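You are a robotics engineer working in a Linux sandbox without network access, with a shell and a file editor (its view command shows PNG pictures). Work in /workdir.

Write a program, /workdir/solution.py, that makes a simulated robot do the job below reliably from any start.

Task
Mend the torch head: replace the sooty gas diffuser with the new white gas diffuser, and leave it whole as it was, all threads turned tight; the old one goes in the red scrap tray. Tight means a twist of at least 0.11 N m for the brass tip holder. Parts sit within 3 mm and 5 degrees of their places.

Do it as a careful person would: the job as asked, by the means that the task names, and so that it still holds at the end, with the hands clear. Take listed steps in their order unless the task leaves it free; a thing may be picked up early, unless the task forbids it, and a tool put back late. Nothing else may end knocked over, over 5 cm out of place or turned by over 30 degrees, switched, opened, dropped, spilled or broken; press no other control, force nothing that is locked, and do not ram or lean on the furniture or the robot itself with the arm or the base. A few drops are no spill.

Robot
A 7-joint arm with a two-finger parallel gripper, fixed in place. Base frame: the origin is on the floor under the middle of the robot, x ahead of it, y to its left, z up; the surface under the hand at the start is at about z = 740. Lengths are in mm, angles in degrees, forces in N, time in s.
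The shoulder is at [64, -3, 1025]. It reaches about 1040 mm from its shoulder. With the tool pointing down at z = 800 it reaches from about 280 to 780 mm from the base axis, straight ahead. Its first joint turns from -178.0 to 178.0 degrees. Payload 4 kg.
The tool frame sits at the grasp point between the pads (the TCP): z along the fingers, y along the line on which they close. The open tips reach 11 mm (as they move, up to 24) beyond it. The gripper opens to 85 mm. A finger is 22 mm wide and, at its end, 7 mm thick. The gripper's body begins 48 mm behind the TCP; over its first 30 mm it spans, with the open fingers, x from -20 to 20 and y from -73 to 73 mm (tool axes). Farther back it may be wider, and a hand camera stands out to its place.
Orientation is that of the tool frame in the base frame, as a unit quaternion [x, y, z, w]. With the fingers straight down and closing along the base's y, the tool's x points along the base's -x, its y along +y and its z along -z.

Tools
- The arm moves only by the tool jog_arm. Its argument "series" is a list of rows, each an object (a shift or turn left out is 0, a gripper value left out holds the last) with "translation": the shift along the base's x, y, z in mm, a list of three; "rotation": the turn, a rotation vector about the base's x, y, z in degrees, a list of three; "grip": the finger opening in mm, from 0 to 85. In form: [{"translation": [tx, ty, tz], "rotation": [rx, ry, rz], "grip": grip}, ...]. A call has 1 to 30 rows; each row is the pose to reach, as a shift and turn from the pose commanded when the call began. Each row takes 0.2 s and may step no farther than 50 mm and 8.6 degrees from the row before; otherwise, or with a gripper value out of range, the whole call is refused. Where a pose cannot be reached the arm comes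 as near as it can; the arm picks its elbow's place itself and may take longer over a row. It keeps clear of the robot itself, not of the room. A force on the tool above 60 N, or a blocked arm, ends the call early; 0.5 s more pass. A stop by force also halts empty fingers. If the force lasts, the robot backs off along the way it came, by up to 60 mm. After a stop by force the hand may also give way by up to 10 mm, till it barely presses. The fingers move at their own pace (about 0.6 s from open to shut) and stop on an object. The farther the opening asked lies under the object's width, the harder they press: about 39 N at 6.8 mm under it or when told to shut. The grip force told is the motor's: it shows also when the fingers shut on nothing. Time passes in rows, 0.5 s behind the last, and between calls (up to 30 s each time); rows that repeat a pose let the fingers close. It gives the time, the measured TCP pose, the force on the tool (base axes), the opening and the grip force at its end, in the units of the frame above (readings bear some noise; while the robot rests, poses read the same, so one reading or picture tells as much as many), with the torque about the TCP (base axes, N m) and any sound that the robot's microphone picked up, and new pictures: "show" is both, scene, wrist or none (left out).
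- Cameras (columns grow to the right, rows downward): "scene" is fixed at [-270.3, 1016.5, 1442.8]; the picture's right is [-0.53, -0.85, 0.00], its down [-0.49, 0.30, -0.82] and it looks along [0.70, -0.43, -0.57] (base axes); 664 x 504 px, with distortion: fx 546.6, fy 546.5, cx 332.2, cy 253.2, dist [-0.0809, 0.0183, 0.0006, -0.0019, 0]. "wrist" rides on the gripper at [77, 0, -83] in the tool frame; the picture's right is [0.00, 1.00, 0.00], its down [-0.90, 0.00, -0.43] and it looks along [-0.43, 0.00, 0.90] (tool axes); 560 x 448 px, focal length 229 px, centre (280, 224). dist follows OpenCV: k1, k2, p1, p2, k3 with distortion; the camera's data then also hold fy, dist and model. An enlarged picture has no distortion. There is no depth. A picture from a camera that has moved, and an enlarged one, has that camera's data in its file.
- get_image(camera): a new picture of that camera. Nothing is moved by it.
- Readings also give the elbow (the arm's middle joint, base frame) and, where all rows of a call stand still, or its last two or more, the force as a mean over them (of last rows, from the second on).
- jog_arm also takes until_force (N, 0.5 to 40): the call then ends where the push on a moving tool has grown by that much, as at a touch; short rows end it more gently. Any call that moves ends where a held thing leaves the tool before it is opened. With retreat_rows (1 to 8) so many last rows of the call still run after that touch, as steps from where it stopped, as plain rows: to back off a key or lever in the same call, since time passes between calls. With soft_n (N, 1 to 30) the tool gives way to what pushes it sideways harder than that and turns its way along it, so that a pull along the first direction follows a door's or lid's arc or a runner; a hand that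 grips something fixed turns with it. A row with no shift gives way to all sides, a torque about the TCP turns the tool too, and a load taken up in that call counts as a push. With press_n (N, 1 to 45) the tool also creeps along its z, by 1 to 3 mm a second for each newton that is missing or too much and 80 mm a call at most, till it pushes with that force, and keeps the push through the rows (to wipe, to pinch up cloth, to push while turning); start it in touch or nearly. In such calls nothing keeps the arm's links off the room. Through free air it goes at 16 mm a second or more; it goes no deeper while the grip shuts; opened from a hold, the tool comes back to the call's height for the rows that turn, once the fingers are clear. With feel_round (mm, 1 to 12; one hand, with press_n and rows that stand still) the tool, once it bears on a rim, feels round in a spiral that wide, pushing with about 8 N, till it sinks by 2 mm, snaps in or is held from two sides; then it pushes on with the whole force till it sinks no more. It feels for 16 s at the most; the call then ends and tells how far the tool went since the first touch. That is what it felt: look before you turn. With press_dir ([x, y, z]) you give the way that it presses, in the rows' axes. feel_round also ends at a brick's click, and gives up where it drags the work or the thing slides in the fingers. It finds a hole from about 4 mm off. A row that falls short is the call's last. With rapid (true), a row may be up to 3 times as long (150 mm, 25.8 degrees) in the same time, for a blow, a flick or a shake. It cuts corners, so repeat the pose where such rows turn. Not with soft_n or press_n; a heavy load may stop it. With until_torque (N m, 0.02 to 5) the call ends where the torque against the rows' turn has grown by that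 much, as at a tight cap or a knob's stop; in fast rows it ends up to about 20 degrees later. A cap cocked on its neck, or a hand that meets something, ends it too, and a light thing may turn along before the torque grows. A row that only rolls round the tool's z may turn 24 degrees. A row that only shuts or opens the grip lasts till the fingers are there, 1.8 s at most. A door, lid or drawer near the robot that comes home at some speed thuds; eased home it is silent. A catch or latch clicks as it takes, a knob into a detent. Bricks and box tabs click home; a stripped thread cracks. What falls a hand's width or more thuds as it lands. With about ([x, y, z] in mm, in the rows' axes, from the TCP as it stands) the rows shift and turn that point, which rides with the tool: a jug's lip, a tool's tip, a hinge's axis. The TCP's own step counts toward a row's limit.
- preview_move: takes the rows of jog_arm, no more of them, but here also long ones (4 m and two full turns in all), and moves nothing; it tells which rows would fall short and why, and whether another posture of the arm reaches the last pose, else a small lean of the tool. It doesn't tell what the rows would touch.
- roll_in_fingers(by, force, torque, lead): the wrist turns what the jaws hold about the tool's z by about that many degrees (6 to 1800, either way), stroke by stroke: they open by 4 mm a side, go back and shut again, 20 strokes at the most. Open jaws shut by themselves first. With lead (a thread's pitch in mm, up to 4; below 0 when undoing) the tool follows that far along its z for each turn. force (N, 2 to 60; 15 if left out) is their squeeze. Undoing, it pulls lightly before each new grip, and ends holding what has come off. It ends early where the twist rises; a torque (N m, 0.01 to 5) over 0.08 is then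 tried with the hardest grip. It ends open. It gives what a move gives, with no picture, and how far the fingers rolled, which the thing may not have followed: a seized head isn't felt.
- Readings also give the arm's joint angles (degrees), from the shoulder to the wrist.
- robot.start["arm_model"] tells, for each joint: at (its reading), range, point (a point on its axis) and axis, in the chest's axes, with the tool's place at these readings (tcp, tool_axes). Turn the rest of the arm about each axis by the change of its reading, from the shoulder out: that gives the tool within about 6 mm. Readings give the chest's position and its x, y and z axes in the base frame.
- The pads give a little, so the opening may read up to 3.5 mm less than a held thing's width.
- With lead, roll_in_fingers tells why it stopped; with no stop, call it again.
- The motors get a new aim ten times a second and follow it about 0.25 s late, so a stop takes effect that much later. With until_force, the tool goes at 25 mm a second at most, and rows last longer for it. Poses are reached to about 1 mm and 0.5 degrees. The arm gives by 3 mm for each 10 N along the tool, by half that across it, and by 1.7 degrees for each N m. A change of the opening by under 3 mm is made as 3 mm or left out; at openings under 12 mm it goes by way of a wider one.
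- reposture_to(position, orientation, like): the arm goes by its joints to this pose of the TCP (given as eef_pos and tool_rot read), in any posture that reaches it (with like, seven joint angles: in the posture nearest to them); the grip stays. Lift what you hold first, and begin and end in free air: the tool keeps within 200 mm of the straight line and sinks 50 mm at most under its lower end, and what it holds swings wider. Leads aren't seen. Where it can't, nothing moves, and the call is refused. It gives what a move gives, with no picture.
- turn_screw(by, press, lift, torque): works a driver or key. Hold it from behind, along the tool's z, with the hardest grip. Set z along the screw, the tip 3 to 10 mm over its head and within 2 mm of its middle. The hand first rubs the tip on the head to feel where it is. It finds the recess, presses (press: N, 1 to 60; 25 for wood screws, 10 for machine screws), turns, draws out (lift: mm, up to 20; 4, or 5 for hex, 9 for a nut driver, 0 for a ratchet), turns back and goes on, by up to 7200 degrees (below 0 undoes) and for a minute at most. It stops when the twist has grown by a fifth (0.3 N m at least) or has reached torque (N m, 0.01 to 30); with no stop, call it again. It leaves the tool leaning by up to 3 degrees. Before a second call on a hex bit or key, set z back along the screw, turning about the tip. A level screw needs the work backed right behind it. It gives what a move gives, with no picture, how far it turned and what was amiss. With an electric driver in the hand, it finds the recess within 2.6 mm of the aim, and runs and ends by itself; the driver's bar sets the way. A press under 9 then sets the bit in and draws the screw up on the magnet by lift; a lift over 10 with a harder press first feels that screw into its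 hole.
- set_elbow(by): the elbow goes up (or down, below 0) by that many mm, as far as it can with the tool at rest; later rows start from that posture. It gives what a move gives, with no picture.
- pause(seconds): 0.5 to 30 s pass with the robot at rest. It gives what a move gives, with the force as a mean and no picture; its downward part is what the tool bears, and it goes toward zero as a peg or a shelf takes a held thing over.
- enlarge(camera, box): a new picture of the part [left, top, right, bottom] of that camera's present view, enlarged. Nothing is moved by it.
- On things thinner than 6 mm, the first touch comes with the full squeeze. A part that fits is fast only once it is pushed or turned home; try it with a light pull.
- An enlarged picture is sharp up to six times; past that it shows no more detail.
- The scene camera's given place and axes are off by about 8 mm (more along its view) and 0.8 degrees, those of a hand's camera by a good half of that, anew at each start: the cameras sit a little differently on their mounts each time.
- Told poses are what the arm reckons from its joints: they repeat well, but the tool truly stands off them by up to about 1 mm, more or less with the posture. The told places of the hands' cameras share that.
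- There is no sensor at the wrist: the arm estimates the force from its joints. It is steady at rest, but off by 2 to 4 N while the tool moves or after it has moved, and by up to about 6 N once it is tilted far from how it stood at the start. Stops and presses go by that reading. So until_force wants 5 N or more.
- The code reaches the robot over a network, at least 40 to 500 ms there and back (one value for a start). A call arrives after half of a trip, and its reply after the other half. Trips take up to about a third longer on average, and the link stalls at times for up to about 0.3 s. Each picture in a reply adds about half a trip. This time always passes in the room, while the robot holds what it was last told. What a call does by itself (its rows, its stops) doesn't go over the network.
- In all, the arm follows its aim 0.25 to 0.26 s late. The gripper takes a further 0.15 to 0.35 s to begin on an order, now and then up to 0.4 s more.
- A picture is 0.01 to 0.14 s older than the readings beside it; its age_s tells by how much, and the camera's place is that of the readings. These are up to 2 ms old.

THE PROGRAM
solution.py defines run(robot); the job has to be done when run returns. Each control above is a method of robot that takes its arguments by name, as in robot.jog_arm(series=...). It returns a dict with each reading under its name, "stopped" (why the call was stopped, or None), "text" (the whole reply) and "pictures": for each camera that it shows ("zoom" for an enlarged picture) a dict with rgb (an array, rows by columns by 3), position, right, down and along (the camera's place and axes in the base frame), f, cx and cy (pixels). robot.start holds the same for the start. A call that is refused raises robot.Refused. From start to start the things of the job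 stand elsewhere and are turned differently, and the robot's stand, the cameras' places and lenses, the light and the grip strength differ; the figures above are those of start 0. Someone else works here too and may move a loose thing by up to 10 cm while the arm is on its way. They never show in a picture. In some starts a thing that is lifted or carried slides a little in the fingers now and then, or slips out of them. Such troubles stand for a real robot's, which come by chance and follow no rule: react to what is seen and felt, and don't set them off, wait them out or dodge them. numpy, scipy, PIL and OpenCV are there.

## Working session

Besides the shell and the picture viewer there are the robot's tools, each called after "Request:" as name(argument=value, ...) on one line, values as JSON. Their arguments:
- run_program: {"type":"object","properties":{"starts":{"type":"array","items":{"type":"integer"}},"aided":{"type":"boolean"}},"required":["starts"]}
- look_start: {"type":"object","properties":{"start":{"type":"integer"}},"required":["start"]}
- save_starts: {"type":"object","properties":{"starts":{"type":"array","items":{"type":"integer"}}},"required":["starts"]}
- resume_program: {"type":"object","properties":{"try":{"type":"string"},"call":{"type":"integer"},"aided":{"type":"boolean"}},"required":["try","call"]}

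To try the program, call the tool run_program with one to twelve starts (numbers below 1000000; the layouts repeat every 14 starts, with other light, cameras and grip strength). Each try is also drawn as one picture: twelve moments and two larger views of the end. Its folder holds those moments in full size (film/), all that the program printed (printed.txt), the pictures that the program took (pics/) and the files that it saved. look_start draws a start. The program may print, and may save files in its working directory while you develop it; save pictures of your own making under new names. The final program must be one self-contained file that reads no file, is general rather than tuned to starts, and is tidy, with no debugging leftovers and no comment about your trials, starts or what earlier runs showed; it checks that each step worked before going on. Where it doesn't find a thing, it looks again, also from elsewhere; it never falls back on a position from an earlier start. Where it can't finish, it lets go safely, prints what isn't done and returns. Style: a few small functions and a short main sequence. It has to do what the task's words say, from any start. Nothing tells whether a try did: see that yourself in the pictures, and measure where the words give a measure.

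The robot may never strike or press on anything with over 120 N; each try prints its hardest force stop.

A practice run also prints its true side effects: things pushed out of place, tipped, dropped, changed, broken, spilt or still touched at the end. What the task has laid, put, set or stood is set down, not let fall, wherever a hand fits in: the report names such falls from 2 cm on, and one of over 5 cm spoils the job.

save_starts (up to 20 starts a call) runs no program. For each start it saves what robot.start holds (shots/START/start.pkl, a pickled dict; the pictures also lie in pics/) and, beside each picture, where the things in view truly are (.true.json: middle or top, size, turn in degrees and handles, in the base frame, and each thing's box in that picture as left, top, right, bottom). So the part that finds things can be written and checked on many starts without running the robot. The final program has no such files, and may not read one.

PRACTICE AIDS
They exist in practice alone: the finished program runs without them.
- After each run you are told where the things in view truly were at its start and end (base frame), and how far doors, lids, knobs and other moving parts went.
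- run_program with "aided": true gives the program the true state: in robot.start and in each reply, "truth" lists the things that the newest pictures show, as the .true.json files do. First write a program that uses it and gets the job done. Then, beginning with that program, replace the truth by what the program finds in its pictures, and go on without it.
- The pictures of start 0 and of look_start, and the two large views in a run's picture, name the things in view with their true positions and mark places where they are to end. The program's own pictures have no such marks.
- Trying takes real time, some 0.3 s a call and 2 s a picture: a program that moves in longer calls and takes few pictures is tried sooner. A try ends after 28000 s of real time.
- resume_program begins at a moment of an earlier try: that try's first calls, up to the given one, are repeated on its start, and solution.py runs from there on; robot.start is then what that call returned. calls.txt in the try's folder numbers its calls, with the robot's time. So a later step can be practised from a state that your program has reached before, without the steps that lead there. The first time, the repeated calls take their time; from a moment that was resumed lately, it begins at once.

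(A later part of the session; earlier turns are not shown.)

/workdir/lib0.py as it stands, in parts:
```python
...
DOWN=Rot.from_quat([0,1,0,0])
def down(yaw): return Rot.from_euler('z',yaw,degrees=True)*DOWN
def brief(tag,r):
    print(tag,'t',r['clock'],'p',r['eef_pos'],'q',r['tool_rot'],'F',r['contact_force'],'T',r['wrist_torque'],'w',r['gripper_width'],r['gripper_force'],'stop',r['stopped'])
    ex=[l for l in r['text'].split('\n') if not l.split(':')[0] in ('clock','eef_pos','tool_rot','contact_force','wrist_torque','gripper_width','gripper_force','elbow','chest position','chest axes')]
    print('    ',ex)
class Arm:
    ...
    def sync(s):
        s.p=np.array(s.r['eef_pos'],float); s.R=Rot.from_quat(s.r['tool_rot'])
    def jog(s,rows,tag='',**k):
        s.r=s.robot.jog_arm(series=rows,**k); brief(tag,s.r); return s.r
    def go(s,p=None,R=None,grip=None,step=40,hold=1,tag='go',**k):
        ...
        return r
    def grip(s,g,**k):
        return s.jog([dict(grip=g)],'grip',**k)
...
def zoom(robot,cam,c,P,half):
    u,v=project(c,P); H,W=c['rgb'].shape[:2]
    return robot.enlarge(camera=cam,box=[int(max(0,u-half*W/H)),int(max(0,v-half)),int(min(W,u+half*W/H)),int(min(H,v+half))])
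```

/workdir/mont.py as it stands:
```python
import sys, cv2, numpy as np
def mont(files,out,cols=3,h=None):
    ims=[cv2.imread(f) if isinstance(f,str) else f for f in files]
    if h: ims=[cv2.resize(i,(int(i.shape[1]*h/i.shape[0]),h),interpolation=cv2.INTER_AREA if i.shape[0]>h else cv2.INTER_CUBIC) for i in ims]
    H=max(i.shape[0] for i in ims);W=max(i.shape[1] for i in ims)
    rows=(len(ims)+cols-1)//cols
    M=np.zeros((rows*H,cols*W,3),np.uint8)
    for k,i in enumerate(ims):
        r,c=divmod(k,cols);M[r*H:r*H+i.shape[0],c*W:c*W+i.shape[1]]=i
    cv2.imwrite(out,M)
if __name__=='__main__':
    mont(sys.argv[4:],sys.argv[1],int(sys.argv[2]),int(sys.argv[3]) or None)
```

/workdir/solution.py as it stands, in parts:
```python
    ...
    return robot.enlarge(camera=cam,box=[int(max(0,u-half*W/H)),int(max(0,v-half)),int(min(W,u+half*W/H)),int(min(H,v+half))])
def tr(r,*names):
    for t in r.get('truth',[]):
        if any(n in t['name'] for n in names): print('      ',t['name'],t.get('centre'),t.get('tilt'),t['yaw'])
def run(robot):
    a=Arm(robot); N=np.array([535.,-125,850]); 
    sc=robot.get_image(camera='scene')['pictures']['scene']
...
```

```bash
cd /workdir; head -c 1800 runs/005_start2/printed.txt; cat runs/005_start2/calls.txt | tail -24; ls runs/005_start2/pics/*.png; python3 mont.py v/a.png 3 400 $(ls runs/005_start2/pics/*zoom.png | tail -2) $(ls runs/005_start2/pics/*wrist.png | tail -1)
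```

```text
go t 26.5 p [470.2, -260.3, 939.3] q [0.706, 0.708, -0.001, 0.002] F [1.1, 0.5, -1.0] T [-0.03, 0.03, 0.17] w 27.5 39.7 stop None
     ['joint angles: [-64.1, 40.9, -56.0, 86.6, 35.2, 71.2, 93.3]', "joints allow a turn about the tool's z of: [350.0, -100.0]"]
go t 28.4 p [470.6, -259.9, 799.6] q [0.706, 0.708, 0.002, -0.001] F [0.8, 0.5, -1.2] T [-0.05, -0.08, 0.08] w 27.5 39.9 stop None
     ['joint angles: [-60.6, 51.6, -47.7, 95.9, 45.5, 53.9, 85.4]', "joints allow a turn about the tool's z of: [350.0, -110.0]"]
go t 30.2 p [469.4, -260.0, 792.0] q [0.706, 0.708, 0.002, -0.001] F [-0.7, -0.4, 1.0] T [0.26, -0.01, -0.01] w 27.5 40.4 stop stopped in row 5: the force on the tool changed by as much as was asked; the commanded pose now lies on the row's line, as far along as the tool got
     ['joint angles: [-60.3, 52.1, -47.1, 96.2, 46.0, 53.0, 85.0]', "joints allow a turn about the tool's z of: [350.0, -110.0]", "stopped in row 5: the force on the tool changed by as much as was asked; the commanded pose now lies on the row's line, as far along as the tool got"]
grip t 31.7 p [469.6, -260.0, 792.0] q [0.706, 0.708, 0.002, -0.001] F [-0.1, -0.3, 0.1] T [0.25, -0.05, -0.01] w 44.8 0.1 stop None
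     ['mean force: [-0.14, -0.36, 0.19]', 'joint angles: [-60.3, 52.1, -47.1, 96.2, 46.0, 53.0, 85.0]', "joints allow a turn about the tool's z of: [350.0, -110.0]"]
       copper gas nozzle [470.0, -260.0, 780.0] 0 -90.0
go t 34.0 p [470.9, -259.7, 940.5] q [0.706, 0.708, 0.002, -0.001] F [0.6, 0.5, -0.3] T [0.01, 0.09, -0.04] w 44.8 0.0 stop None
     ['joint angles: [-64.2, 41.0, -56.0, 86.3, 34.7, 71.4, 93.7]', "joints allow a turn about the tool's z of: [350.0, -100.0]"]
go t 37.5 p [536.3, -124.3, 939.9] q [1.0, 0.0, -0.001, 0.002] F [0.1, -0.4, -0.2] T [0.25, -0.01, -0.04] w12 18.7 s jog_arm
13 19.1 s enlarge
14 22.2 s jog_arm
15 22.8 s get_image
16 26.5 s jog_arm
17 28.4 s jog_arm
18 30.2 s jog_arm
19 31.7 s jog_arm
20 34.0 s jog_arm
21 37.5 s jog_arm
22 39.4 s jog_arm
23 41.2 s jog_arm
24 41.6 s enlarge
25 69.3 s roll_in_fingers
26 69.7 s get_image
27 106.6 s roll_in_fingers
28 107.0 s get_image
29 143.4 s roll_in_fingers
30 143.8 s get_image
31 180.8 s roll_in_fingers
32 181.2 s get_image
33 200.6 s roll_in_fingers
34 201.0 s get_image
35 201.6 s enlarge
runs/005_start2/pics/018_wrist.png
runs/005_start2/pics/020_scene.png
runs/005_start2/pics/025_scene.png
runs/005_start2/pics/025_wrist.png
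runs/005_start2/pics/029_wrist.png
runs/005_start2/pics/031_zoom.png
runs/005_start2/pics/034_wrist.png
runs/005_start2/pics/037_wrist.png
runs/005_start2/pics/040_wrist.png
runs/005_start2/pics/043_wrist.png
runs/005_start2/pics/046_wrist.png
runs/005_start2/pics/047_zoom.png
```

View /workdir/v/a.png

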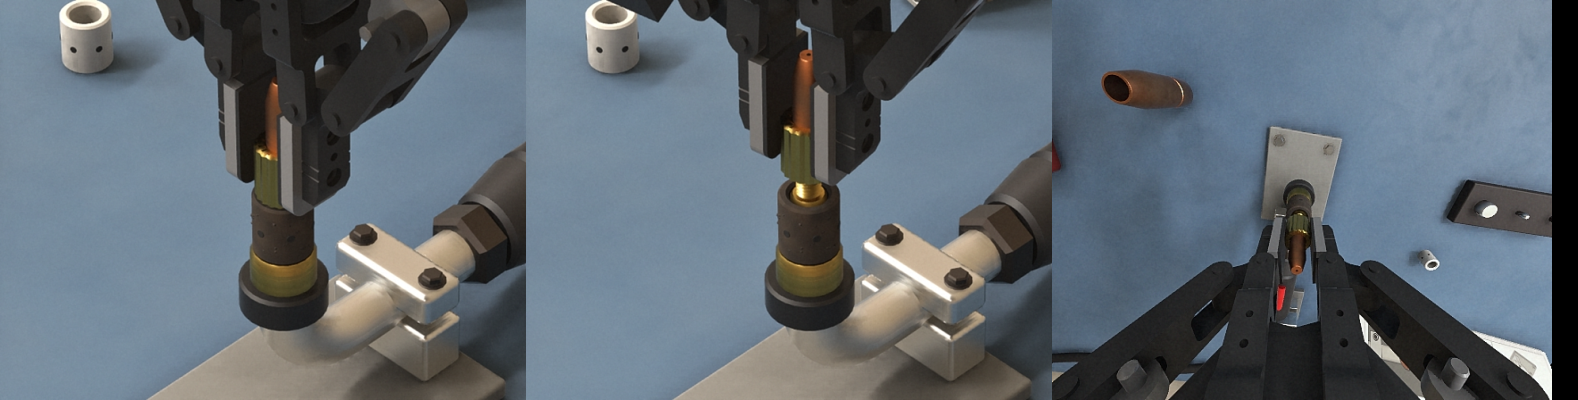

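```bash
cd /workdir; python3 - <<'EOF'
s=open('lib0.py').read()
s=s.replace("""    print(tag,'t',r['clock'],'p',r['eef_pos'],'q',r['tool_rot'],'F',r['contact_force'],'T',r['wrist_torque'],'w',r['gripper_width'],r['gripper_force'],'stop',r['stopped'])
""","""    e=(Rot.from_quat(r['tool_rot'])*DOWN.inv()).as_euler('xyz',degrees=True).round(1)
    ex=[l for l in r['text'].split('\\n') if not l.startswith(('clock','eef_pos','tool_rot','contact_force','wrist_torque','gripper_width','gripper_force','elbow','chest','joint','mean force'))]
    print(tag,r['clock'],r['eef_pos'],e,'F',r['contact_force'],'w',r['gripper_width'],r['gripper_force'],'J7',r['joint angles'][6],[x[:150] for x in ex] or '')
    return
""")
s=s.replace("    def grip(s,g,**k):","""    def fine(s,p,R=None,n=3):
        R=s.R if R is None else R
        for i in range(n):
            d=np.array(p)-s.r['eef_pos']; w=(R*Rot.from_quat(s.r['tool_rot']).inv()).as_rotvec(degrees=True)
            if np.linalg.norm(d)<0.25: break
            s.jog([dict(translation=list(d),rotation=list(w))]*2,'  fine')
        s.p=np.array(p,float); s.R=R
    def grip(s,g,**k):""")
s+='''
def tr(r,*names):
    for t in r.get('truth',[]):
        if any(n in t['name'] for n in names): print('      ',t['name'],t.get('centre'),t.get('tilt'),t['yaw'])
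'''
open('lib0.py','w').write(s)
EOF
cat > body.py <<'EOF'
def run(robot):
    a=Arm(robot); N=np.array([535.,-125,850]); 
    sc=robot.get_image(camera='scene')['pictures']['scene']
    a.go(a.p+[0,0,40],step=10)
    zoom(robot,'scene',sc,[535,-125,840],22)
    a.go([560,-230,920],down(-90))
    a.go([560,-230,780])
    r=a.go([560,-230,760],step=3,until_force=6,hold=0)
    r=a.grip(35,show='both'); tr(r,'holder')
    a.go([560,-230,900])
    r=a.go([535,-125,900],show='wrist')
    zoom(robot,'wrist',r['pictures']['wrist'],[535,-125,844],38)
    a.go([535,-125,850],step=20); a.fine([535,-125,850])
    r=a.grip(12,show='wrist'); tr(r,'sooty')
    r=a.go([535,-125,900],step=8,show='wrist'); tr(r,'sooty')
    zoom(robot,'wrist',r['pictures']['wrist'],[535,-125,880],50)
    zoom(robot,'scene',sc,[535,-125,835],22)
    a.go([535,-455,900]); a.go([535,-455,785])
    r=a.go([535,-455,765],step=3,until_force=6,hold=0)
    r=a.grip(32,show='wrist'); tr(r,'sooty')
    a.go([535,-455,920])
    a.go([628,78,920]); r=a.go([628,78,820],show='wrist')
    zoom(robot,'wrist',r['pictures']['wrist'],[628,78,760],38)
    a.go([628,78,768],step=20); a.fine([628,78,768])
    r=a.grip(12,show='wrist'); tr(r,'white')
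    a.go([628,78,900]); r=a.go([535,-125,900],show='wrist'); tr(r,'white')
    a.go([535,-125,888]); a.fine([535,-125,888])
EOF
cat lib0.py body.py > solution.py
```

```text
(no output)
```

Request:
resume_program(try="005_start2", call=34, aided=true)

```text
start 2: the program ran to its end; ended at 264 s after 37 calls; force stops 0; side effects: svc diffuser is still touched; picture: runs/006_start2/film.png
truly, at the start (base frame, mm): white gas diffuser middle [628.0, 78.0, 751.0], turned 138.0 degrees; copper gas nozzle middle [535.0, -125.0, 850.0], turned 0.0 degrees; red scrap tray top [535.0, -455.0, 743.0], turned -90.0 degrees; peg block middle [535.0, 155.0, 753.0], turned 90.0 degrees
truly, at the end (base frame, mm): white gas diffuser middle [535.0, -124.0, 870.0], turned 138.0 degrees; brass tip holder middle [561.0, -229.0, 762.0], turned 71.0 degrees; copper gas nozzle middle [470.0, -260.0, 780.0], turned -90.0 degrees; sooty gas diffuser middle [535.0, -454.0, 755.0], turned 0.0 degrees; red scrap tray top [535.0, -455.0, 743.0], turned -90.0 degrees; peg block middle [535.0, 155.0, 753.0], turned 90.0 degrees; red scrap tray middle [535.0, -455.0, 752.0], turned -90.0 degrees
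1, 0.0] w 35.1 0.0 J7 82.8 
  fine 222.4 [535.6, -124.6, 850.1] [  0.2   0.1 -89.9] F [0.5, 1.0, -0.4] w 35.1 0.1 J7 82.7 
  fine 223.8 [534.8, -125.7, 850.0] [  0.2   0.1 -89.8] F [0.3, 0.7, -0.5] w 35.1 0.0 J7 82.8 
grip 225.8 [534.8, -125.6, 850.0] [  0.2   0.1 -89.8] F [0.4, 0.7, -0.5] w 19.7 40.1 J7 82.8 
       sooty gas diffuser [535.0, -125.0, 833.0] 0 0.0
go 228.5 [534.7, -125.2, 901.0] [  0.2   0.1 -89.8] F [0.3, 0.2, -0.9] w 19.7 39.6 J7 85.2 
       sooty gas diffuser [535.0, -125.0, 884.0] 0 0.0
go 232.7 [534.4, -455.1, 900.4] [  0.2  -0.  -89.8] F [0.5, 0.7, -0.8] w 19.7 40.0 J7 122.4 
go 234.4 [534.6, -455.0, 784.9] [  0.2   0.1 -89.9] F [0.1, 0.6, 0.6] w 19.7 39.7 J7 119.3 
go 236.9 [535.1, -455.6, 771.9] [  0.2   0.1 -89.8] F [0.7, -0.1, -0.4] w 19.7 40.0 J7 119.2 ["stopped in row 7: the force on the tool changed by as much as was asked; the commanded pose now lies on the row's line, as far along as the tool got"]
grip 238.4 [534.7, -454.8, 771.8] [  0.2   0.1 -89.8] F [0.6, -0.1, -0.3] w 32.4 0.2 J7 119.1 
       sooty gas diffuser [535.0, -454.0, 755.0] 0 0.0
go 240.6 [534.7, -454.5, 920.2] [  0.2  -0.  -89.8] F [-0.2, 0.0, -0.8] w 32.4 0.0 J7 123.0 
go 244.5 [627.5, 78.9, 919.7] [  0.1  -0.1 -89.8] F [1.1, -0.3, -0.4] w 32.4 0.0 J7 65.8 
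go 246.2 [627.1, 78.6, 820.0] [  0.1   0.1 -89.8] F [0.6, 0.7, 0.3] w 32.4 0.1 J7 63.0 
go 248.7 [628.0, 78.8, 768.2] [  0.1   0.1 -89.8] F [0.4, -0.5, -0.3] w 32.4 0.0 J7 61.7 
  fine 250.0 [627.2, 78.0, 767.3] [  0.2   0.1 -89.8] F [0.2, 0.8, 0.3] w 32.4 0.0 J7 61.6 
  fine 251.3 [628.7, 78.0, 768.3] [  0.1   0.1 -89.8] F [1.0, -0.2, 0.3] w 32.4 0.0 J7 61.8 
  fine 252.6 [628.3, 77.9, 768.3] [  0.2   0.1 -89.8] F [0.4, 0.5, 0.1] w 32.4 0.0 J7 61.8 
grip 254.5 [628.2, 77.8, 768.0] [  0.2   0.1 -89.8] F [0.3, 0.5, 0.2] w 19.2 31.1 J7 61.8 
       white gas diffuser [628.0, 78.0, 751.0] 0 138.0
go 256.5 [628.2, 77.5, 900.8] [  0.4   0.1 -89.9] F [-0.3, 0.7, -1.0] w 19.2 30.8 J7 65.8 
go 258.9 [534.2, -125.5, 899.8] [  0.2   0.1 -89.8] F [0.5, 0.1, -1.6] w 19.2 30.8 J7 85.1 
       white gas diffuser [534.0, -125.0, 883.0] 0 138.0
go 260.4 [534.7, -125.5, 888.0] [  0.4   0.1 -89.9] F [1.4, -0.5, -0.6] w 19.2 31.3 J7 84.6 
  fine 261.7 [535.7, -124.6, 888.2] [  0.4   0.1 -89.9] F [1.5, -0.5, 0.0] w 19.2 30.9 J7 84.5 
  fine 263.0 [534.8, -125.5, 888.2] [  0.4   0.1 -89.9] F [0.9, 0.3, -0.7] w 19.2 31.2 J7 84.6 
  fine 264.3 [535.1, -124.2, 887.7] [ -0.   -0.2 -89.4] F [0.1, 0.9, -1.6] w 19.2 31.0 J7 84.6
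```

```bash
cd /workdir; d=$(ls -d runs/* | tail -1); echo $d; head -c 2500 $d/printed.txt; tail -1 $d/calls.txt;  python3 mont.py v/a.png 3 400 $(ls $d/pics/*zoom.png | tail -5) $(ls $d/pics/*wrist.png | tail -1)
```

```text
runs/006_start2
go 203.7 [535.1, -125.3, 924.1] [ 0.3 -0.   9.9] F [0.8, 0.4, -2.2] w 17.6 39.7 J7 171.3 
go 208.0 [560.2, -229.8, 920.7] [  0.2   0.1 -89.8] F [1.0, 0.4, -1.5] w 17.6 39.9 J7 97.2 
go 209.9 [560.4, -230.2, 779.8] [  0.2   0.1 -89.8] F [0.3, 0.1, -0.8] w 17.3 39.7 J7 92.0 
go 212.0 [560.6, -229.5, 769.1] [  0.2   0.1 -89.8] F [1.8, -0.2, 0.5] w 17.3 39.4 J7 91.7 ["stopped in row 6: the force on the tool changed by as much as was asked; the commanded pose now lies on the row's line, as far along as the tool got"]
grip 213.5 [560.6, -229.6, 769.1] [  0.2   0.1 -89.8] F [1.8, -0.3, 0.7] w 35.1 0.0 J7 91.7 
       brass tip holder [561.0, -229.0, 762.0] 0 71.0
go 215.7 [560.0, -231.0, 900.3] [  0.2   0.1 -89.8] F [0.7, 0.2, 0.3] w 35.1 0.0 J7 96.6 
go 217.4 [535.0, -125.2, 900.3] [  0.2  -0.  -89.8] F [0.9, 0.0, -1.4] w 35.1 0.0 J7 85.0 
go 219.9 [534.7, -125.4, 849.6] [  0.1   0.1 -89.8] F [0.4, 1.0, 0.1] w 35.1 0.1 J7 82.8 
  fine 221.2 [534.8, -125.5, 850.1] [  0.2   0.1 -89.8] F [0.5, 1.1, 0.0] w 35.1 0.0 J7 82.8 
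  fine 222.4 [535.6, -124.6, 850.1] [  0.2   0.1 -89.9] F [0.5, 1.0, -0.4] w 35.1 0.1 J7 82.7 
  fine 223.8 [534.8, -125.7, 850.0] [  0.2   0.1 -89.8] F [0.3, 0.7, -0.5] w 35.1 0.0 J7 82.8 
grip 225.8 [534.8, -125.6, 850.0] [  0.2   0.1 -89.8] F [0.4, 0.7, -0.5] w 19.7 40.1 J7 82.8 
       sooty gas diffuser [535.0, -125.0, 833.0] 0 0.0
go 228.5 [534.7, -125.2, 901.0] [  0.2   0.1 -89.8] F [0.3, 0.2, -0.9] w 19.7 39.6 J7 85.2 
       sooty gas diffuser [535.0, -125.0, 884.0] 0 0.0
go 232.7 [534.4, -455.1, 900.4] [  0.2  -0.  -89.8] F [0.5, 0.7, -0.8] w 19.7 40.0 J7 122.4 
go 234.4 [534.6, -455.0, 784.9] [  0.2   0.1 -89.9] F [0.1, 0.6, 0.6] w 19.7 39.7 J7 119.3 
go 236.9 [535.1, -455.6, 771.9] [  0.2   0.1 -89.8] F [0.7, -0.1, -0.4] w 19.7 40.0 J7 119.2 ["stopped in row 7: the force on the tool changed by as much as was asked; the commanded pose now lies on the row's line, as far along as the tool got"]
grip 238.4 [534.7, -454.8, 771.8] [  0.2   0.1 -89.8] F [0.6, -0.1, -0.3] w 32.4 0.2 J7 119.1 
       sooty gas diffuser [535.0, -454.0, 755.0] 0 0.0
go 240.6 [534.7, -454.5, 920.2] [  0.2  -0.  -89.8] F [-0.2, 0.0, -0.8] w 32.4 0.0 J7 123.0 
go 244.5 [627.5, 78.9, 919.7] [  0.1  -0.1 -89.8] F [1.1, -0.3, -0.4] w 32.4 0.0 J7 65.8 
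go 246.2 [627.1, 78.6, 820.0] [  0.1   0.1 -89.8] F [0.6, 0.7, 0.3] w 32.4 0.1 J7 63.0 
go 248.7 [628.0, 78.8, 768.2] [  0.1   0.1 -89.8] F [0.4, -0.5, -0.3] w 32.4 0.0 J7 61.7 
  fine 250.0 [627.2, 78.0, 767.3] [  0.2  71 264.3 s jog_arm
```

View /workdir/v/a.png

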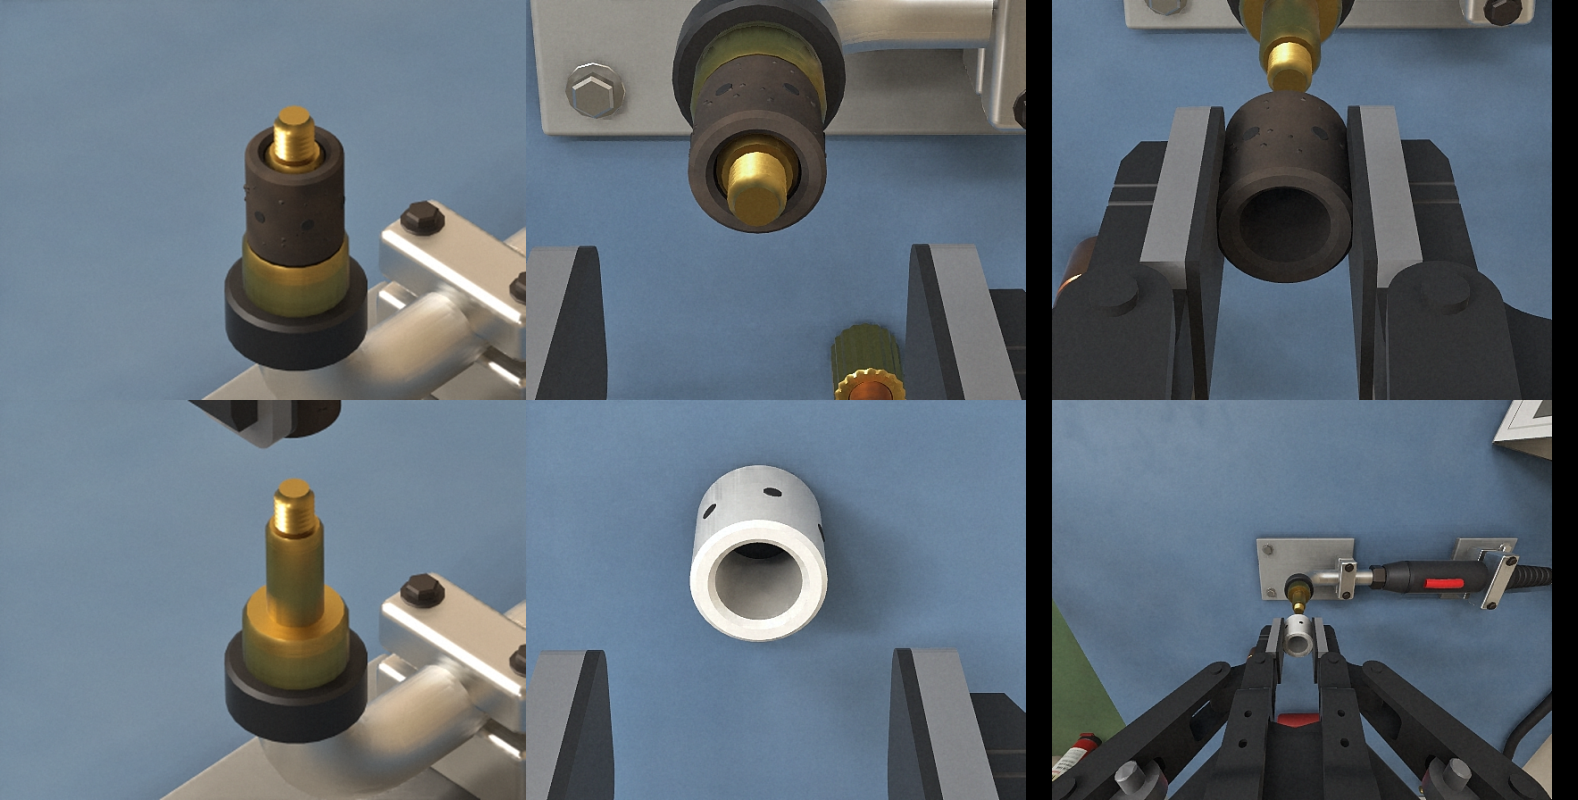

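```bash
cd /workdir; cat > body.py <<'EOF'
def run(robot):
    a=Arm(robot); N=np.array([535.,-125,850]); 
    sc=robot.get_image(camera='scene')['pictures']['scene']
    r=a.go([535,-125,845],step=3,until_force=6,hold=0)
    r=a.grip(32,show='wrist'); tr(r,'white')
    a.go([535,-125,920])
    r=a.go([561,-229,920],show='wrist')
    r=a.go([561,-229,820],show='wrist')
    zoom(robot,'wrist',r['pictures']['wrist'],[561,-229,770],38)
    a.go([561,-229,767],step=20)
    r=a.grip(0,show='wrist'); tr(r,'holder')
    zoom(robot,'wrist',r['pictures']['wrist'],[561,-229,770],50)
    a.go([561,-229,900]); a.go([535,-125,900],down(-180))
    r=a.go([535,-125,888],show='wrist'); tr(r,'holder')
    r=a.go([535,-125,865],step=2,until_force=6,hold=0,show='wrist'); tr(r,'holder')
    zoom(robot,'scene',sc,[535,-125,850],25)
    for k in range(3):
        r=robot.roll_in_fingers(by=1800,lead=1.25,force=20,torque=0.16); brief('roll',r); print(r['text'])
        r=robot.get_image(camera='wrist'); tr(r,'holder')
        if k==0: break
    zoom(robot,'scene',sc,N,25)
EOF
cat lib0.py body.py > solution.py
```

```text
(no output)
```

Request:
resume_program(try="006_start2", call=71, aided=true)

```text
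start 2: the program ran to its end; ended at 354 s after 18 calls; force stops 0; side effects: none; picture: runs/007_start2/film.png
truly, at the start (base frame, mm): white gas diffuser middle [628.0, 78.0, 751.0], turned 138.0 degrees; copper gas nozzle middle [535.0, -125.0, 850.0], turned 0.0 degrees; red scrap tray top [535.0, -455.0, 743.0], turned -90.0 degrees; peg block middle [535.0, 155.0, 753.0], turned 90.0 degrees
truly, at the end (base frame, mm): white gas diffuser middle [535.0, -125.0, 833.0], turned 137.0 degrees; brass tip holder middle [535.0, -125.0, 868.0], turned 126.0 degrees; copper gas nozzle middle [470.0, -260.0, 780.0], turned -90.0 degrees; sooty gas diffuser middle [535.0, -455.0, 755.0], turned 0.0 degrees; red scrap tray top [535.0, -455.0, 743.0], turned -90.0 degrees; peg block middle [535.0, 155.0, 753.0], turned 90.0 degrees; red scrap tray middle [535.0, -455.0, 752.0], turned -90.0 degrees
go 268.8 [535.2, -124.8, 851.0] [ -0.   -0.2 -89.5] F [0.0, 0.7, 0.8] w 19.2 31.1 J7 82.9 ["stopped in row 15: the force on the tool changed by as much as was asked; the commanded pose now lies on the row's line, as far along as the tool got"]
grip 270.3 [535.2, -124.8, 850.9] [ -0.   -0.2 -89.5] F [0.0, 0.7, 0.4] w 32.1 0.1 J7 82.9 
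       white gas diffuser [535.0, -125.0, 833.0] 0 137.0
go 271.9 [535.4, -125.3, 920.0] [ -0.   -0.2 -89.6] F [-0.2, 0.5, 0.7] w 32.1 0.0 J7 86.2 
go 273.6 [561.1, -229.5, 919.8] [  0.    0.  -89.5] F [0.8, 0.5, -0.7] w 32.1 0.1 J7 97.9 
go 275.5 [561.3, -228.8, 819.6] [ -0.1  -0.1 -89.5] F [0.6, -0.6, -0.3] w 32.1 0.0 J7 94.6 
go 278.0 [561.6, -228.9, 766.8] [ -0.   -0.2 -89.5] F [0.6, 0.2, -0.9] w 32.1 0.0 J7 92.9 
grip 279.6 [561.4, -228.8, 766.6] [ -0.   -0.2 -89.5] F [0.5, 0.1, -1.0] w 17.6 39.6 J7 92.9 
       brass tip holder [562.0, -229.0, 762.0] 1 87.0
go 282.2 [561.2, -229.0, 900.2] [ -0.   -0.2 -89.6] F [0.5, 0.7, -0.2] w 17.6 39.3 J7 96.8 
go 285.6 [535.3, -125.1, 900.1] [-1.000e-01  2.000e-01  1.799e+02] F [0.5, -0.8, -1.9] w 17.3 39.6 J7 8.6 
go 286.9 [534.8, -125.1, 887.5] [   0.     0.2 -180. ] F [1.0, 0.3, -0.9] w 17.3 40.1 J7 8.5 
       brass tip holder [534.0, -125.0, 883.0] 0 -11.0
go 289.5 [535.1, -125.3, 875.4] [   0.     0.2 -180. ] F [0.1, 0.1, 0.4] w 17.3 39.9 J7 8.3 ["stopped in row 8: the force on the tool changed by as much as was asked; the commanded pose now lies on the row's line, as far along as the tool got"]
       brass tip holder [535.0, -125.0, 871.0] 0 -11.0
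roll 352.5 [535.4, -125.2, 871.7] [ -0.4  -0.4 -40. ] F [0.8, 1.0, -1.1] w 25.9 0.0 J7 -171.7 ['fingers rolled: 940.0', 'strokes: 6']
clock: 352.5
eef_pos: [535.4, -125.2, 871.7]
tool_rot: [0.342, 0.94, -0.004, 0.002]
contact_force: [0.8, 1.0, -1.1]
mean force: [0.71, 0.94, -1.11]
wrist_torque: [-0.2, 0.05, -0.02]
gripper_width: 25.9
gripper_force: 0.0
joint angles: [18.0, 44.2, 55.6, 93.7, -39.5, 63.6, -171.7]
elbow: [345.1, 84.0, 1323.0]
chest position: [0.1, 0.1, 1024.8]
chest axes: [[1.0, 0.0, 0.0], [0.0, 1.0, 0.0], [0.0, 0.0, 1.0]]
fingers rolled: 940.0
strokes: 6
       brass tip holder [535.0, -125.0, 868.0] 0 126.0
```

```bash
cd /workdir; d=$(ls -d runs/* | tail -1); echo $d; head -c 600 $d/printed.txt; tail -8 $d/calls.txt;  python3 mont.py v/a.png 4 360 $(ls $d/pics/*zoom.png | tail -4)
```

```text
runs/007_start2
go 268.8 [535.2, -124.8, 851.0] [ -0.   -0.2 -89.5] F [0.0, 0.7, 0.8] w 19.2 31.1 J7 82.9 ["stopped in row 15: the force on the tool changed by as much as was asked; the commanded pose now lies on the row's line, as far along as the tool got"]
grip 270.3 [535.2, -124.8, 850.9] [ -0.   -0.2 -89.5] F [0.0, 0.7, 0.4] w 32.1 0.1 J7 82.9 
       white gas diffuser [535.0, -125.0, 833.0] 0 137.0
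go 271.9 [535.4, -125.3, 920.0] [ -0.   -0.2 -89.6] F [-0.2, 0.5, 0.7] w 32.1 0.0 J7 86.2 
go 273.6 [561.1, -229.5, 919.8] [  0.    0.  -89.5] F [0.8, 0.5, -0.7] w 32.1 0.1 J7 97.9 
go 275.5 [561.3, -228.8, 82 282.2 s jog_arm
83 285.6 s jog_arm
84 286.9 s jog_arm
85 289.5 s jog_arm
86 290.1 s enlarge
87 352.5 s roll_in_fingers
88 352.9 s get_image
89 353.4 s enlarge
```

View /workdir/v/a.png

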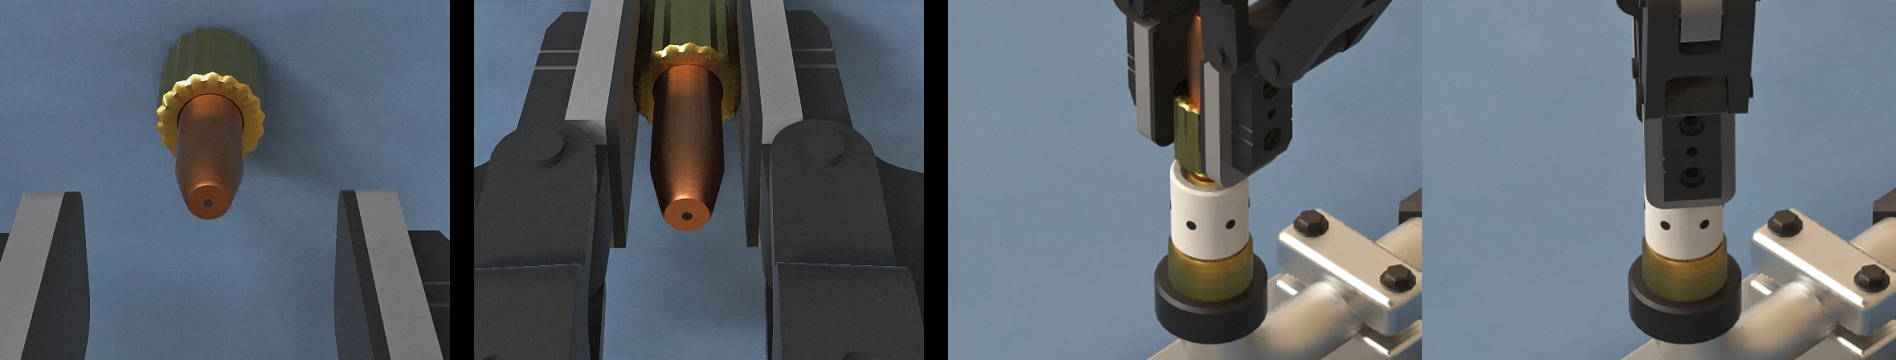

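```bash
cd /workdir; cat > body.py <<'EOF'
def run(robot):
    a=Arm(robot); N=np.array([535.,-125,850]); 
    sc=robot.get_image(camera='scene')['pictures']['scene']
    for k in range(3):
        r=robot.roll_in_fingers(by=1800,lead=1.25,force=20,torque=0.16); brief('roll',r); print(r['wrist_torque'])
        r2=robot.get_image(camera='wrist'); tr(r2,'holder')
        if r['stopped']: break
    print(r['text'])
    r=robot.roll_in_fingers(by=90,lead=1.25,force=20,torque=0.16); brief('roll',r); print(r['wrist_torque'])
    r2=robot.get_image(camera='wrist'); tr(r2,'holder')
    a.r=r; a.sync()
    a.go(a.p+[0,0,60],grip=45)
    y=(a.R*DOWN.inv()).as_euler('xyz',degrees=True)[2]
    J=a.r['joint angles'][6]
    a.go(None,down(y-J*0.5)); a.go(None,down(y-J))
    a.go([470,-260,930],down(-90))
    a.go([470,-260,792],step=20)
    r=a.grip(0,show='wrist'); tr(r,'nozzle')
    a.go([470,-260,960]); a.go([535,-125,960])
    r=a.go([535,-125,855],step=5,until_force=6,hold=0,show='wrist'); tr(r,'nozzle')
    for k in range(8):
        r=a.go(a.p+[0,0,-2],step=1,hold=2,show='wrist'); tr(r,'nozzle')
        if r['contact_force'][2]>30: break
    r=a.grip(45)
    r=a.go([535,-125,960],show='wrist'); tr(r,'nozzle','holder','white')
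    zoom(robot,'scene',sc,N,35)
EOF
cat lib0.py body.py > solution.py
```

```text
(no output)
```

Request:
resume_program(try="007_start2", call=87, aided=true)

```text
start 2: the program ran to its end; ended at 459 s after 25 calls; force stops 0; side effects: none; picture: runs/008_start2/film.png
truly, at the start (base frame, mm): white gas diffuser middle [628.0, 78.0, 751.0], turned 138.0 degrees; copper gas nozzle middle [535.0, -125.0, 850.0], turned 0.0 degrees; red scrap tray top [535.0, -455.0, 743.0], turned -90.0 degrees; peg block middle [535.0, 155.0, 753.0], turned 90.0 degrees
truly, at the end (base frame, mm): white gas diffuser middle [535.0, -125.0, 833.0], turned 137.0 degrees; brass tip holder middle [535.0, -125.0, 866.0], turned -17.0 degrees; copper gas nozzle middle [513.0, -233.0, 754.0], turned -59.0 degrees; sooty gas diffuser middle [535.0, -455.0, 755.0], turned 0.0 degrees; red scrap tray top [535.0, -455.0, 743.0], turned -90.0 degrees; peg block middle [535.0, 155.0, 753.0], turned 90.0 degrees; red scrap tray middle [535.0, -455.0, 752.0], turned -90.0 degrees
02] F [0.7, 0.0, -1.0] w 45.1 0.0 J7 -12.0 
go 428.1 [470.1, -259.7, 930.4] [  0.2  -0.1 -89.9] F [0.0, 0.9, -1.3] w 45.1 0.0 J7 113.5 
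go 430.6 [470.1, -259.3, 791.7] [  0.    0.  -89.8] F [1.0, 1.6, 0.2] w 45.1 0.1 J7 109.5 
grip 432.6 [470.2, -259.4, 792.1] [  0.2  -0.  -89.8] F [1.4, 1.6, 0.2] w 27.5 39.7 J7 109.6 
       copper gas nozzle [470.0, -260.0, 780.0] 0 -90.0
go 434.5 [469.9, -258.8, 926.9] [  0.1  -0.1 -90. ] F [1.1, -0.3, -1.4] w 0.0 29.7 J7 112.9 ['stopped in row 5: the held thing left the tool; the commanded pose is now the measured one']
go 436.4 [535.9, -125.0, 959.7] [ -0.   -0.2 -89.8] F [1.5, 0.2, -0.6] w 0.0 30.1 J7 95.6 
go 439.7 [535.0, -124.5, 911.6] [  0.    0.  -89.8] F [-0.5, 1.2, 1.3] w 0.0 30.0 J7 94.4 ["stopped in row 12: the force on the tool changed by as much as was asked; the commanded pose now lies on the row's line, as far along as the tool got"]
       copper gas nozzle [513.0, -233.0, 754.0] 90 -59.0
go 441.5 [535.1, -124.7, 911.6] [  0.1  -0.1 -89.8] F [-1.1, 1.1, 4.2] w 0.0 30.2 J7 94.4 
       copper gas nozzle [513.0, -233.0, 754.0] 90 -59.0
go 443.4 [535.1, -124.7, 911.6] [  0.1  -0.1 -89.8] F [-2.0, 1.1, 7.6] w 0.0 30.0 J7 94.4 
       copper gas nozzle [513.0, -233.0, 754.0] 90 -59.0
go 445.2 [535.2, -124.6, 911.6] [  0.1  -0.1 -89.8] F [-3.1, 1.5, 11.1] w 0.0 30.1 J7 94.3 
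       copper gas nozzle [513.0, -233.0, 754.0] 90 -59.0
go 447.1 [535.2, -124.6, 911.5] [  0.2  -0.2 -89.8] F [-4.1, 1.7, 14.7] w 0.0 29.4 J7 94.3 
       copper gas nozzle [513.0, -233.0, 754.0] 90 -59.0
go 449.0 [535.2, -124.6, 911.5] [  0.2  -0.2 -89.8] F [-5.0, 1.9, 18.4] w 0.0 29.4 J7 94.3 
       copper gas nozzle [513.0, -233.0, 754.0] 90 -59.0
go 450.9 [535.2, -124.5, 911.5] [  0.2  -0.2 -89.8] F [-6.1, 2.1, 21.9] w 0.0 30.0 J7 94.2 
       copper gas nozzle [513.0, -233.0, 754.0] 90 -59.0
go 452.7 [535.2, -124.5, 911.5] [  0.4  -0.2 -89.8] F [-6.1, 3.2, 25.0] w 0.0 29.9 J7 94.3 
       copper gas nozzle [513.0, -233.0, 754.0] 90 -59.0
go 454.6 [535.2, -124.5, 911.5] [  0.4  -0.2 -89.8] F [-7.1, 3.2, 28.6] w 0.0 29.9 J7 94.3 
       copper gas nozzle [513.0, -233.0, 754.0] 90 -59.0
grip 457.0 [536.1, -124.9, 911.2] [  0.5  -0.2 -89.8] F [0.7, -0.8, 0.4] w 45.1 0.1 J7 94.4 
go 458.5 [535.1, -125.9, 960.1] [  0.1   0.2 -89.9] F [-0.1, 0.6, -0.4] w 45.1 0.0 J7 96.0 
       white gas diffuser [535.0, -125.0, 833.0] 0 137.0
       brass tip holder [535.0, -125.0, 866.0] 0 -17.0
       copper gas nozzle [513.0, -233.0, 754.0] 90 -59.0
```

```bash
cd /workdir; d=$(ls -d runs/* | tail -1); echo $d; head -c 1500 $d/printed.txt
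```

```text
runs/008_start2
roll 404.9 [534.8, -125.2, 870.1] [-0.3  0.3 51.7] F [0.5, -0.2, -0.3] w 27.3 0.1 J7 -93.4 ['fingers rolled: 502.0', 'strokes: 5', 'stopped: the twist at the wrist rose to the torque asked for']
[-0.01, 0.12, 0.11]
       brass tip holder [535.0, -125.0, 866.0] 0 -17.0
clock: 404.9
eef_pos: [534.8, -125.2, 870.1]
tool_rot: [-0.436, 0.9, -0.003, -0.001]
contact_force: [0.5, -0.2, -0.3]
mean force: [0.38, -0.25, -0.23]
wrist_torque: [-0.01, 0.12, 0.11]
gripper_width: 27.3
gripper_force: 0.1
joint angles: [6.2, 37.6, 33.4, 93.4, -23.4, 56.0, -93.4]
elbow: [318.1, 22.1, 1356.0]
chest position: [0.1, 0.1, 1024.8]
chest axes: [[1.0, 0.0, 0.0], [0.0, 1.0, 0.0], [0.0, 0.0, 1.0]]
fingers rolled: 502.0
strokes: 5
stopped: the twist at the wrist rose to the torque asked for
roll 416.8 [534.5, -125.7, 870.0] [-0.1  0.4 51. ] F [0.3, -0.6, -2.3] w 25.9 0.0 J7 -94.0 ['fingers rolled: 1.0', 'strokes: 2', 'stopped: the twist at the wrist rose to the torque asked for']
[0.12, -0.13, 0.09]
       brass tip holder [535.0, -125.0, 866.0] 0 -17.0
go 418.9 [534.2, -125.2, 930.5] [-0.1  0.4 51. ] F [0.7, 0.4, -1.7] w 45.1 0.1 J7 -96.6 
go 421.4 [534.5, -125.6, 930.3] [-0.2 -0.1 99.2] F [-0.4, -0.1, -1.1] w 45.1 0.0 J7 -54.1 
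go 423.8 [534.5, -125.0, 930.6] [ 1.000e-01 -1.000e-01  1.477e+02] F [0.7, 0.0, -1.0] w 45.1 0.0 J7 -12.0 
go 428.1 [470.1, -259.7, 930.4] [  0.2  -0.1 -89.9] F [0.0, 0.9, -1.3] w 45.1 0.0 J7 113.5 
go 430.6 [470.1, -259.3, 791.7] [  0.    0.  -89.8] F [1.0, 1.6, 0.2] w 45.1 0.
```

```bash
cd /workdir; cat > body.py <<'EOF'
def run(robot):
    a=Arm(robot); N=np.array([535.,-125,850]); 
    a.grip(0)
    for k in range(12):
        r=a.jog([dict(rotation=[0,0,-2.0])]*4,'tw',show='wrist' if k%3==2 else None) if k%3==2 else a.jog([dict(rotation=[0,0,-2.0])]*4,'tw'); print('    T',r['wrist_torque']); tr(r,'holder') if k%3==2 else 0
    a.grip(28)
    for tq in (0.3,0.5,1.0):
        r=robot.roll_in_fingers(by=60,lead=1.25,force=20,torque=tq); brief('roll %s'%tq,r); print(r['wrist_torque'])
        r2=robot.get_image(camera='wrist'); tr(r2,'holder')
EOF
cat lib0.py body.py > solution.py; grep -n roll runs/008_start2/calls.txt
```

```text
25:25 69.3 s roll_in_fingers
27:27 106.6 s roll_in_fingers
29:29 143.4 s roll_in_fingers
31:31 180.8 s roll_in_fingers
33:33 200.6 s roll_in_fingers
87:87 352.5 s roll_in_fingers
89:89 404.9 s roll_in_fingers
91:91 416.8 s roll_in_fingers
```

Request:
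resume_program(try="008_start2", call=90, aided=true)

```text
start 2: the program ran to its end; ended at 464 s after 20 calls; force stops 0; side effects: none; picture: runs/009_start2/film.png
truly, at the start (base frame, mm): white gas diffuser middle [628.0, 78.0, 751.0], turned 138.0 degrees; copper gas nozzle middle [535.0, -125.0, 850.0], turned 0.0 degrees; red scrap tray top [535.0, -455.0, 743.0], turned -90.0 degrees; peg block middle [535.0, 155.0, 753.0], turned 90.0 degrees
truly, at the end (base frame, mm): white gas diffuser middle [535.0, -125.0, 833.0], turned 136.0 degrees; brass tip holder middle [535.0, -125.0, 866.0], turned -21.0 degrees; copper gas nozzle middle [470.0, -260.0, 780.0], turned -90.0 degrees; sooty gas diffuser middle [535.0, -455.0, 755.0], turned 0.0 degrees; red scrap tray top [535.0, -455.0, 743.0], turned -90.0 degrees; peg block middle [535.0, 155.0, 753.0], turned 90.0 degrees; red scrap tray middle [535.0, -455.0, 752.0], turned -90.0 degrees
grip 406.9 [534.8, -124.9, 870.3] [-0.3  0.3 51.7] F [0.1, -0.1, 0.5] w 17.3 39.7 J7 -93.4 
tw 408.6 [534.8, -124.9, 870.3] [-0.2  0.4 50.3] F [-0.7, 0.6, 0.5] w 17.3 40.1 J7 -94.6 
    T [0.02, -0.06, 0.32]
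tw 410.3 [534.8, -124.8, 870.2] [-0.4  0.4 48.2] F [-0.4, 0.6, -1.6] w 17.6 40.4 J7 -96.5 
    T [-0.06, -0.05, 0.22]
tw 412.0 [534.9, -124.9, 870.2] [-0.3  0.4 46.4] F [0.4, 0.8, 0.7] w 17.6 39.4 J7 -98.0 
    T [-0.02, 0.2, 0.26]
       brass tip holder [535.0, -125.0, 866.0] 0 -18.0
tw 413.9 [534.9, -124.9, 870.2] [-0.2  0.4 44.4] F [1.5, -0.3, 0.6] w 17.6 39.3 J7 -99.7 
    T [0.16, 0.18, 0.31]
tw 415.6 [534.9, -124.8, 870.2] [-0.4  0.5 42.2] F [0.3, 0.8, 0.0] w 17.6 39.3 J7 -101.5 
    T [-0.1, 0.04, 0.19]
tw 417.4 [534.9, -124.9, 870.2] [-0.3  0.5 40.2] F [-0.1, 1.0, 0.9] w 17.6 39.7 J7 -103.2 
    T [-0.07, 0.01, 0.24]
       brass tip holder [535.0, -125.0, 866.0] 0 -19.0
tw 419.2 [534.8, -125.0, 870.2] [-0.2  0.5 38.3] F [1.3, 0.4, -1.2] w 17.6 39.6 J7 -104.8 
    T [-0.08, 0.2, 0.16]
tw 420.9 [535.0, -124.8, 870.2] [-0.3  0.5 36.4] F [1.6, 0.6, -0.8] w 17.6 39.8 J7 -106.5 
    T [-0.06, 0.18, 0.2]
tw 422.6 [534.9, -124.9, 870.2] [-0.2  0.5 34.2] F [0.0, -0.6, 0.0] w 17.6 39.7 J7 -108.3 
    T [0.09, -0.01, 0.08]
       brass tip holder [535.0, -125.0, 866.0] 0 -19.0
tw 424.7 [535.1, -124.7, 870.1] [-0.5  0.4 32. ] F [1.3, -1.1, 0.1] w 17.3 39.4 J7 -110.2 
    T [0.15, 0.03, 0.04]
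tw 426.4 [535.0, -124.9, 870.1] [-0.4  0.5 30.3] F [0.0, -0.7, 0.0] w 17.3 40.0 J7 -111.6 
    T [0.1, 0.09, 0.21]
tw 428.1 [534.9, -124.9, 870.1] [-0.2  0.5 28.2] F [-1.6, -0.6, 0.8] w 17.3 39.8 J7 -113.3 
    T [0.21, -0.18, 0.15]
       brass tip holder [535.0, -125.0, 866.0] 0 -19.0
grip 429.8 [534.9, -124.9, 870.1] [-0.2  0.5 28.1] F [-0.8, -0.6, -0.6] w 28.1 0.0 J7 -113.4 
roll 0.3 441.4 [535.2, -124.9, 870.1] [-0.1  0.4 20. ] F [-0.4, 0.0, -0.1] w 25.9 0.0 J7 -120.1 ['fingers rolled: 2.0', 'strokes: 2', 'stopped: the twist at the wrist rose to the torque asked for']
[0.06, 0.04, 0.11]
       brass tip holder [535.0, -125.0, 866.0] 0 -20.0
roll 0.5 449.8 [534.9, -125.2, 870.1] [ -0.3  -0.1 -40.1] F [-0.1, 0.1, -1.6] w 25.9 0.0 J7 -170.9 ['fingers rolled: 60.0', 'strokes: 1']
[0.03, -0.04, 0.13]
       brass tip holder [535.0, -125.0, 866.0] 0 -20.0
roll 1.0 463.5 [535.0, -125.3, 870.4] [ -0.1  -0.  -39.2] F [-0.3, 1.0, -0.5] w 25.9 0.0 J7 -170.0 ['fingers rolled: 60.0', 'strokes: 1']
[0.1, -0.06, 0.1]
       brass tip holder [535.0, -125.0, 866.0] 0 -21.0
```

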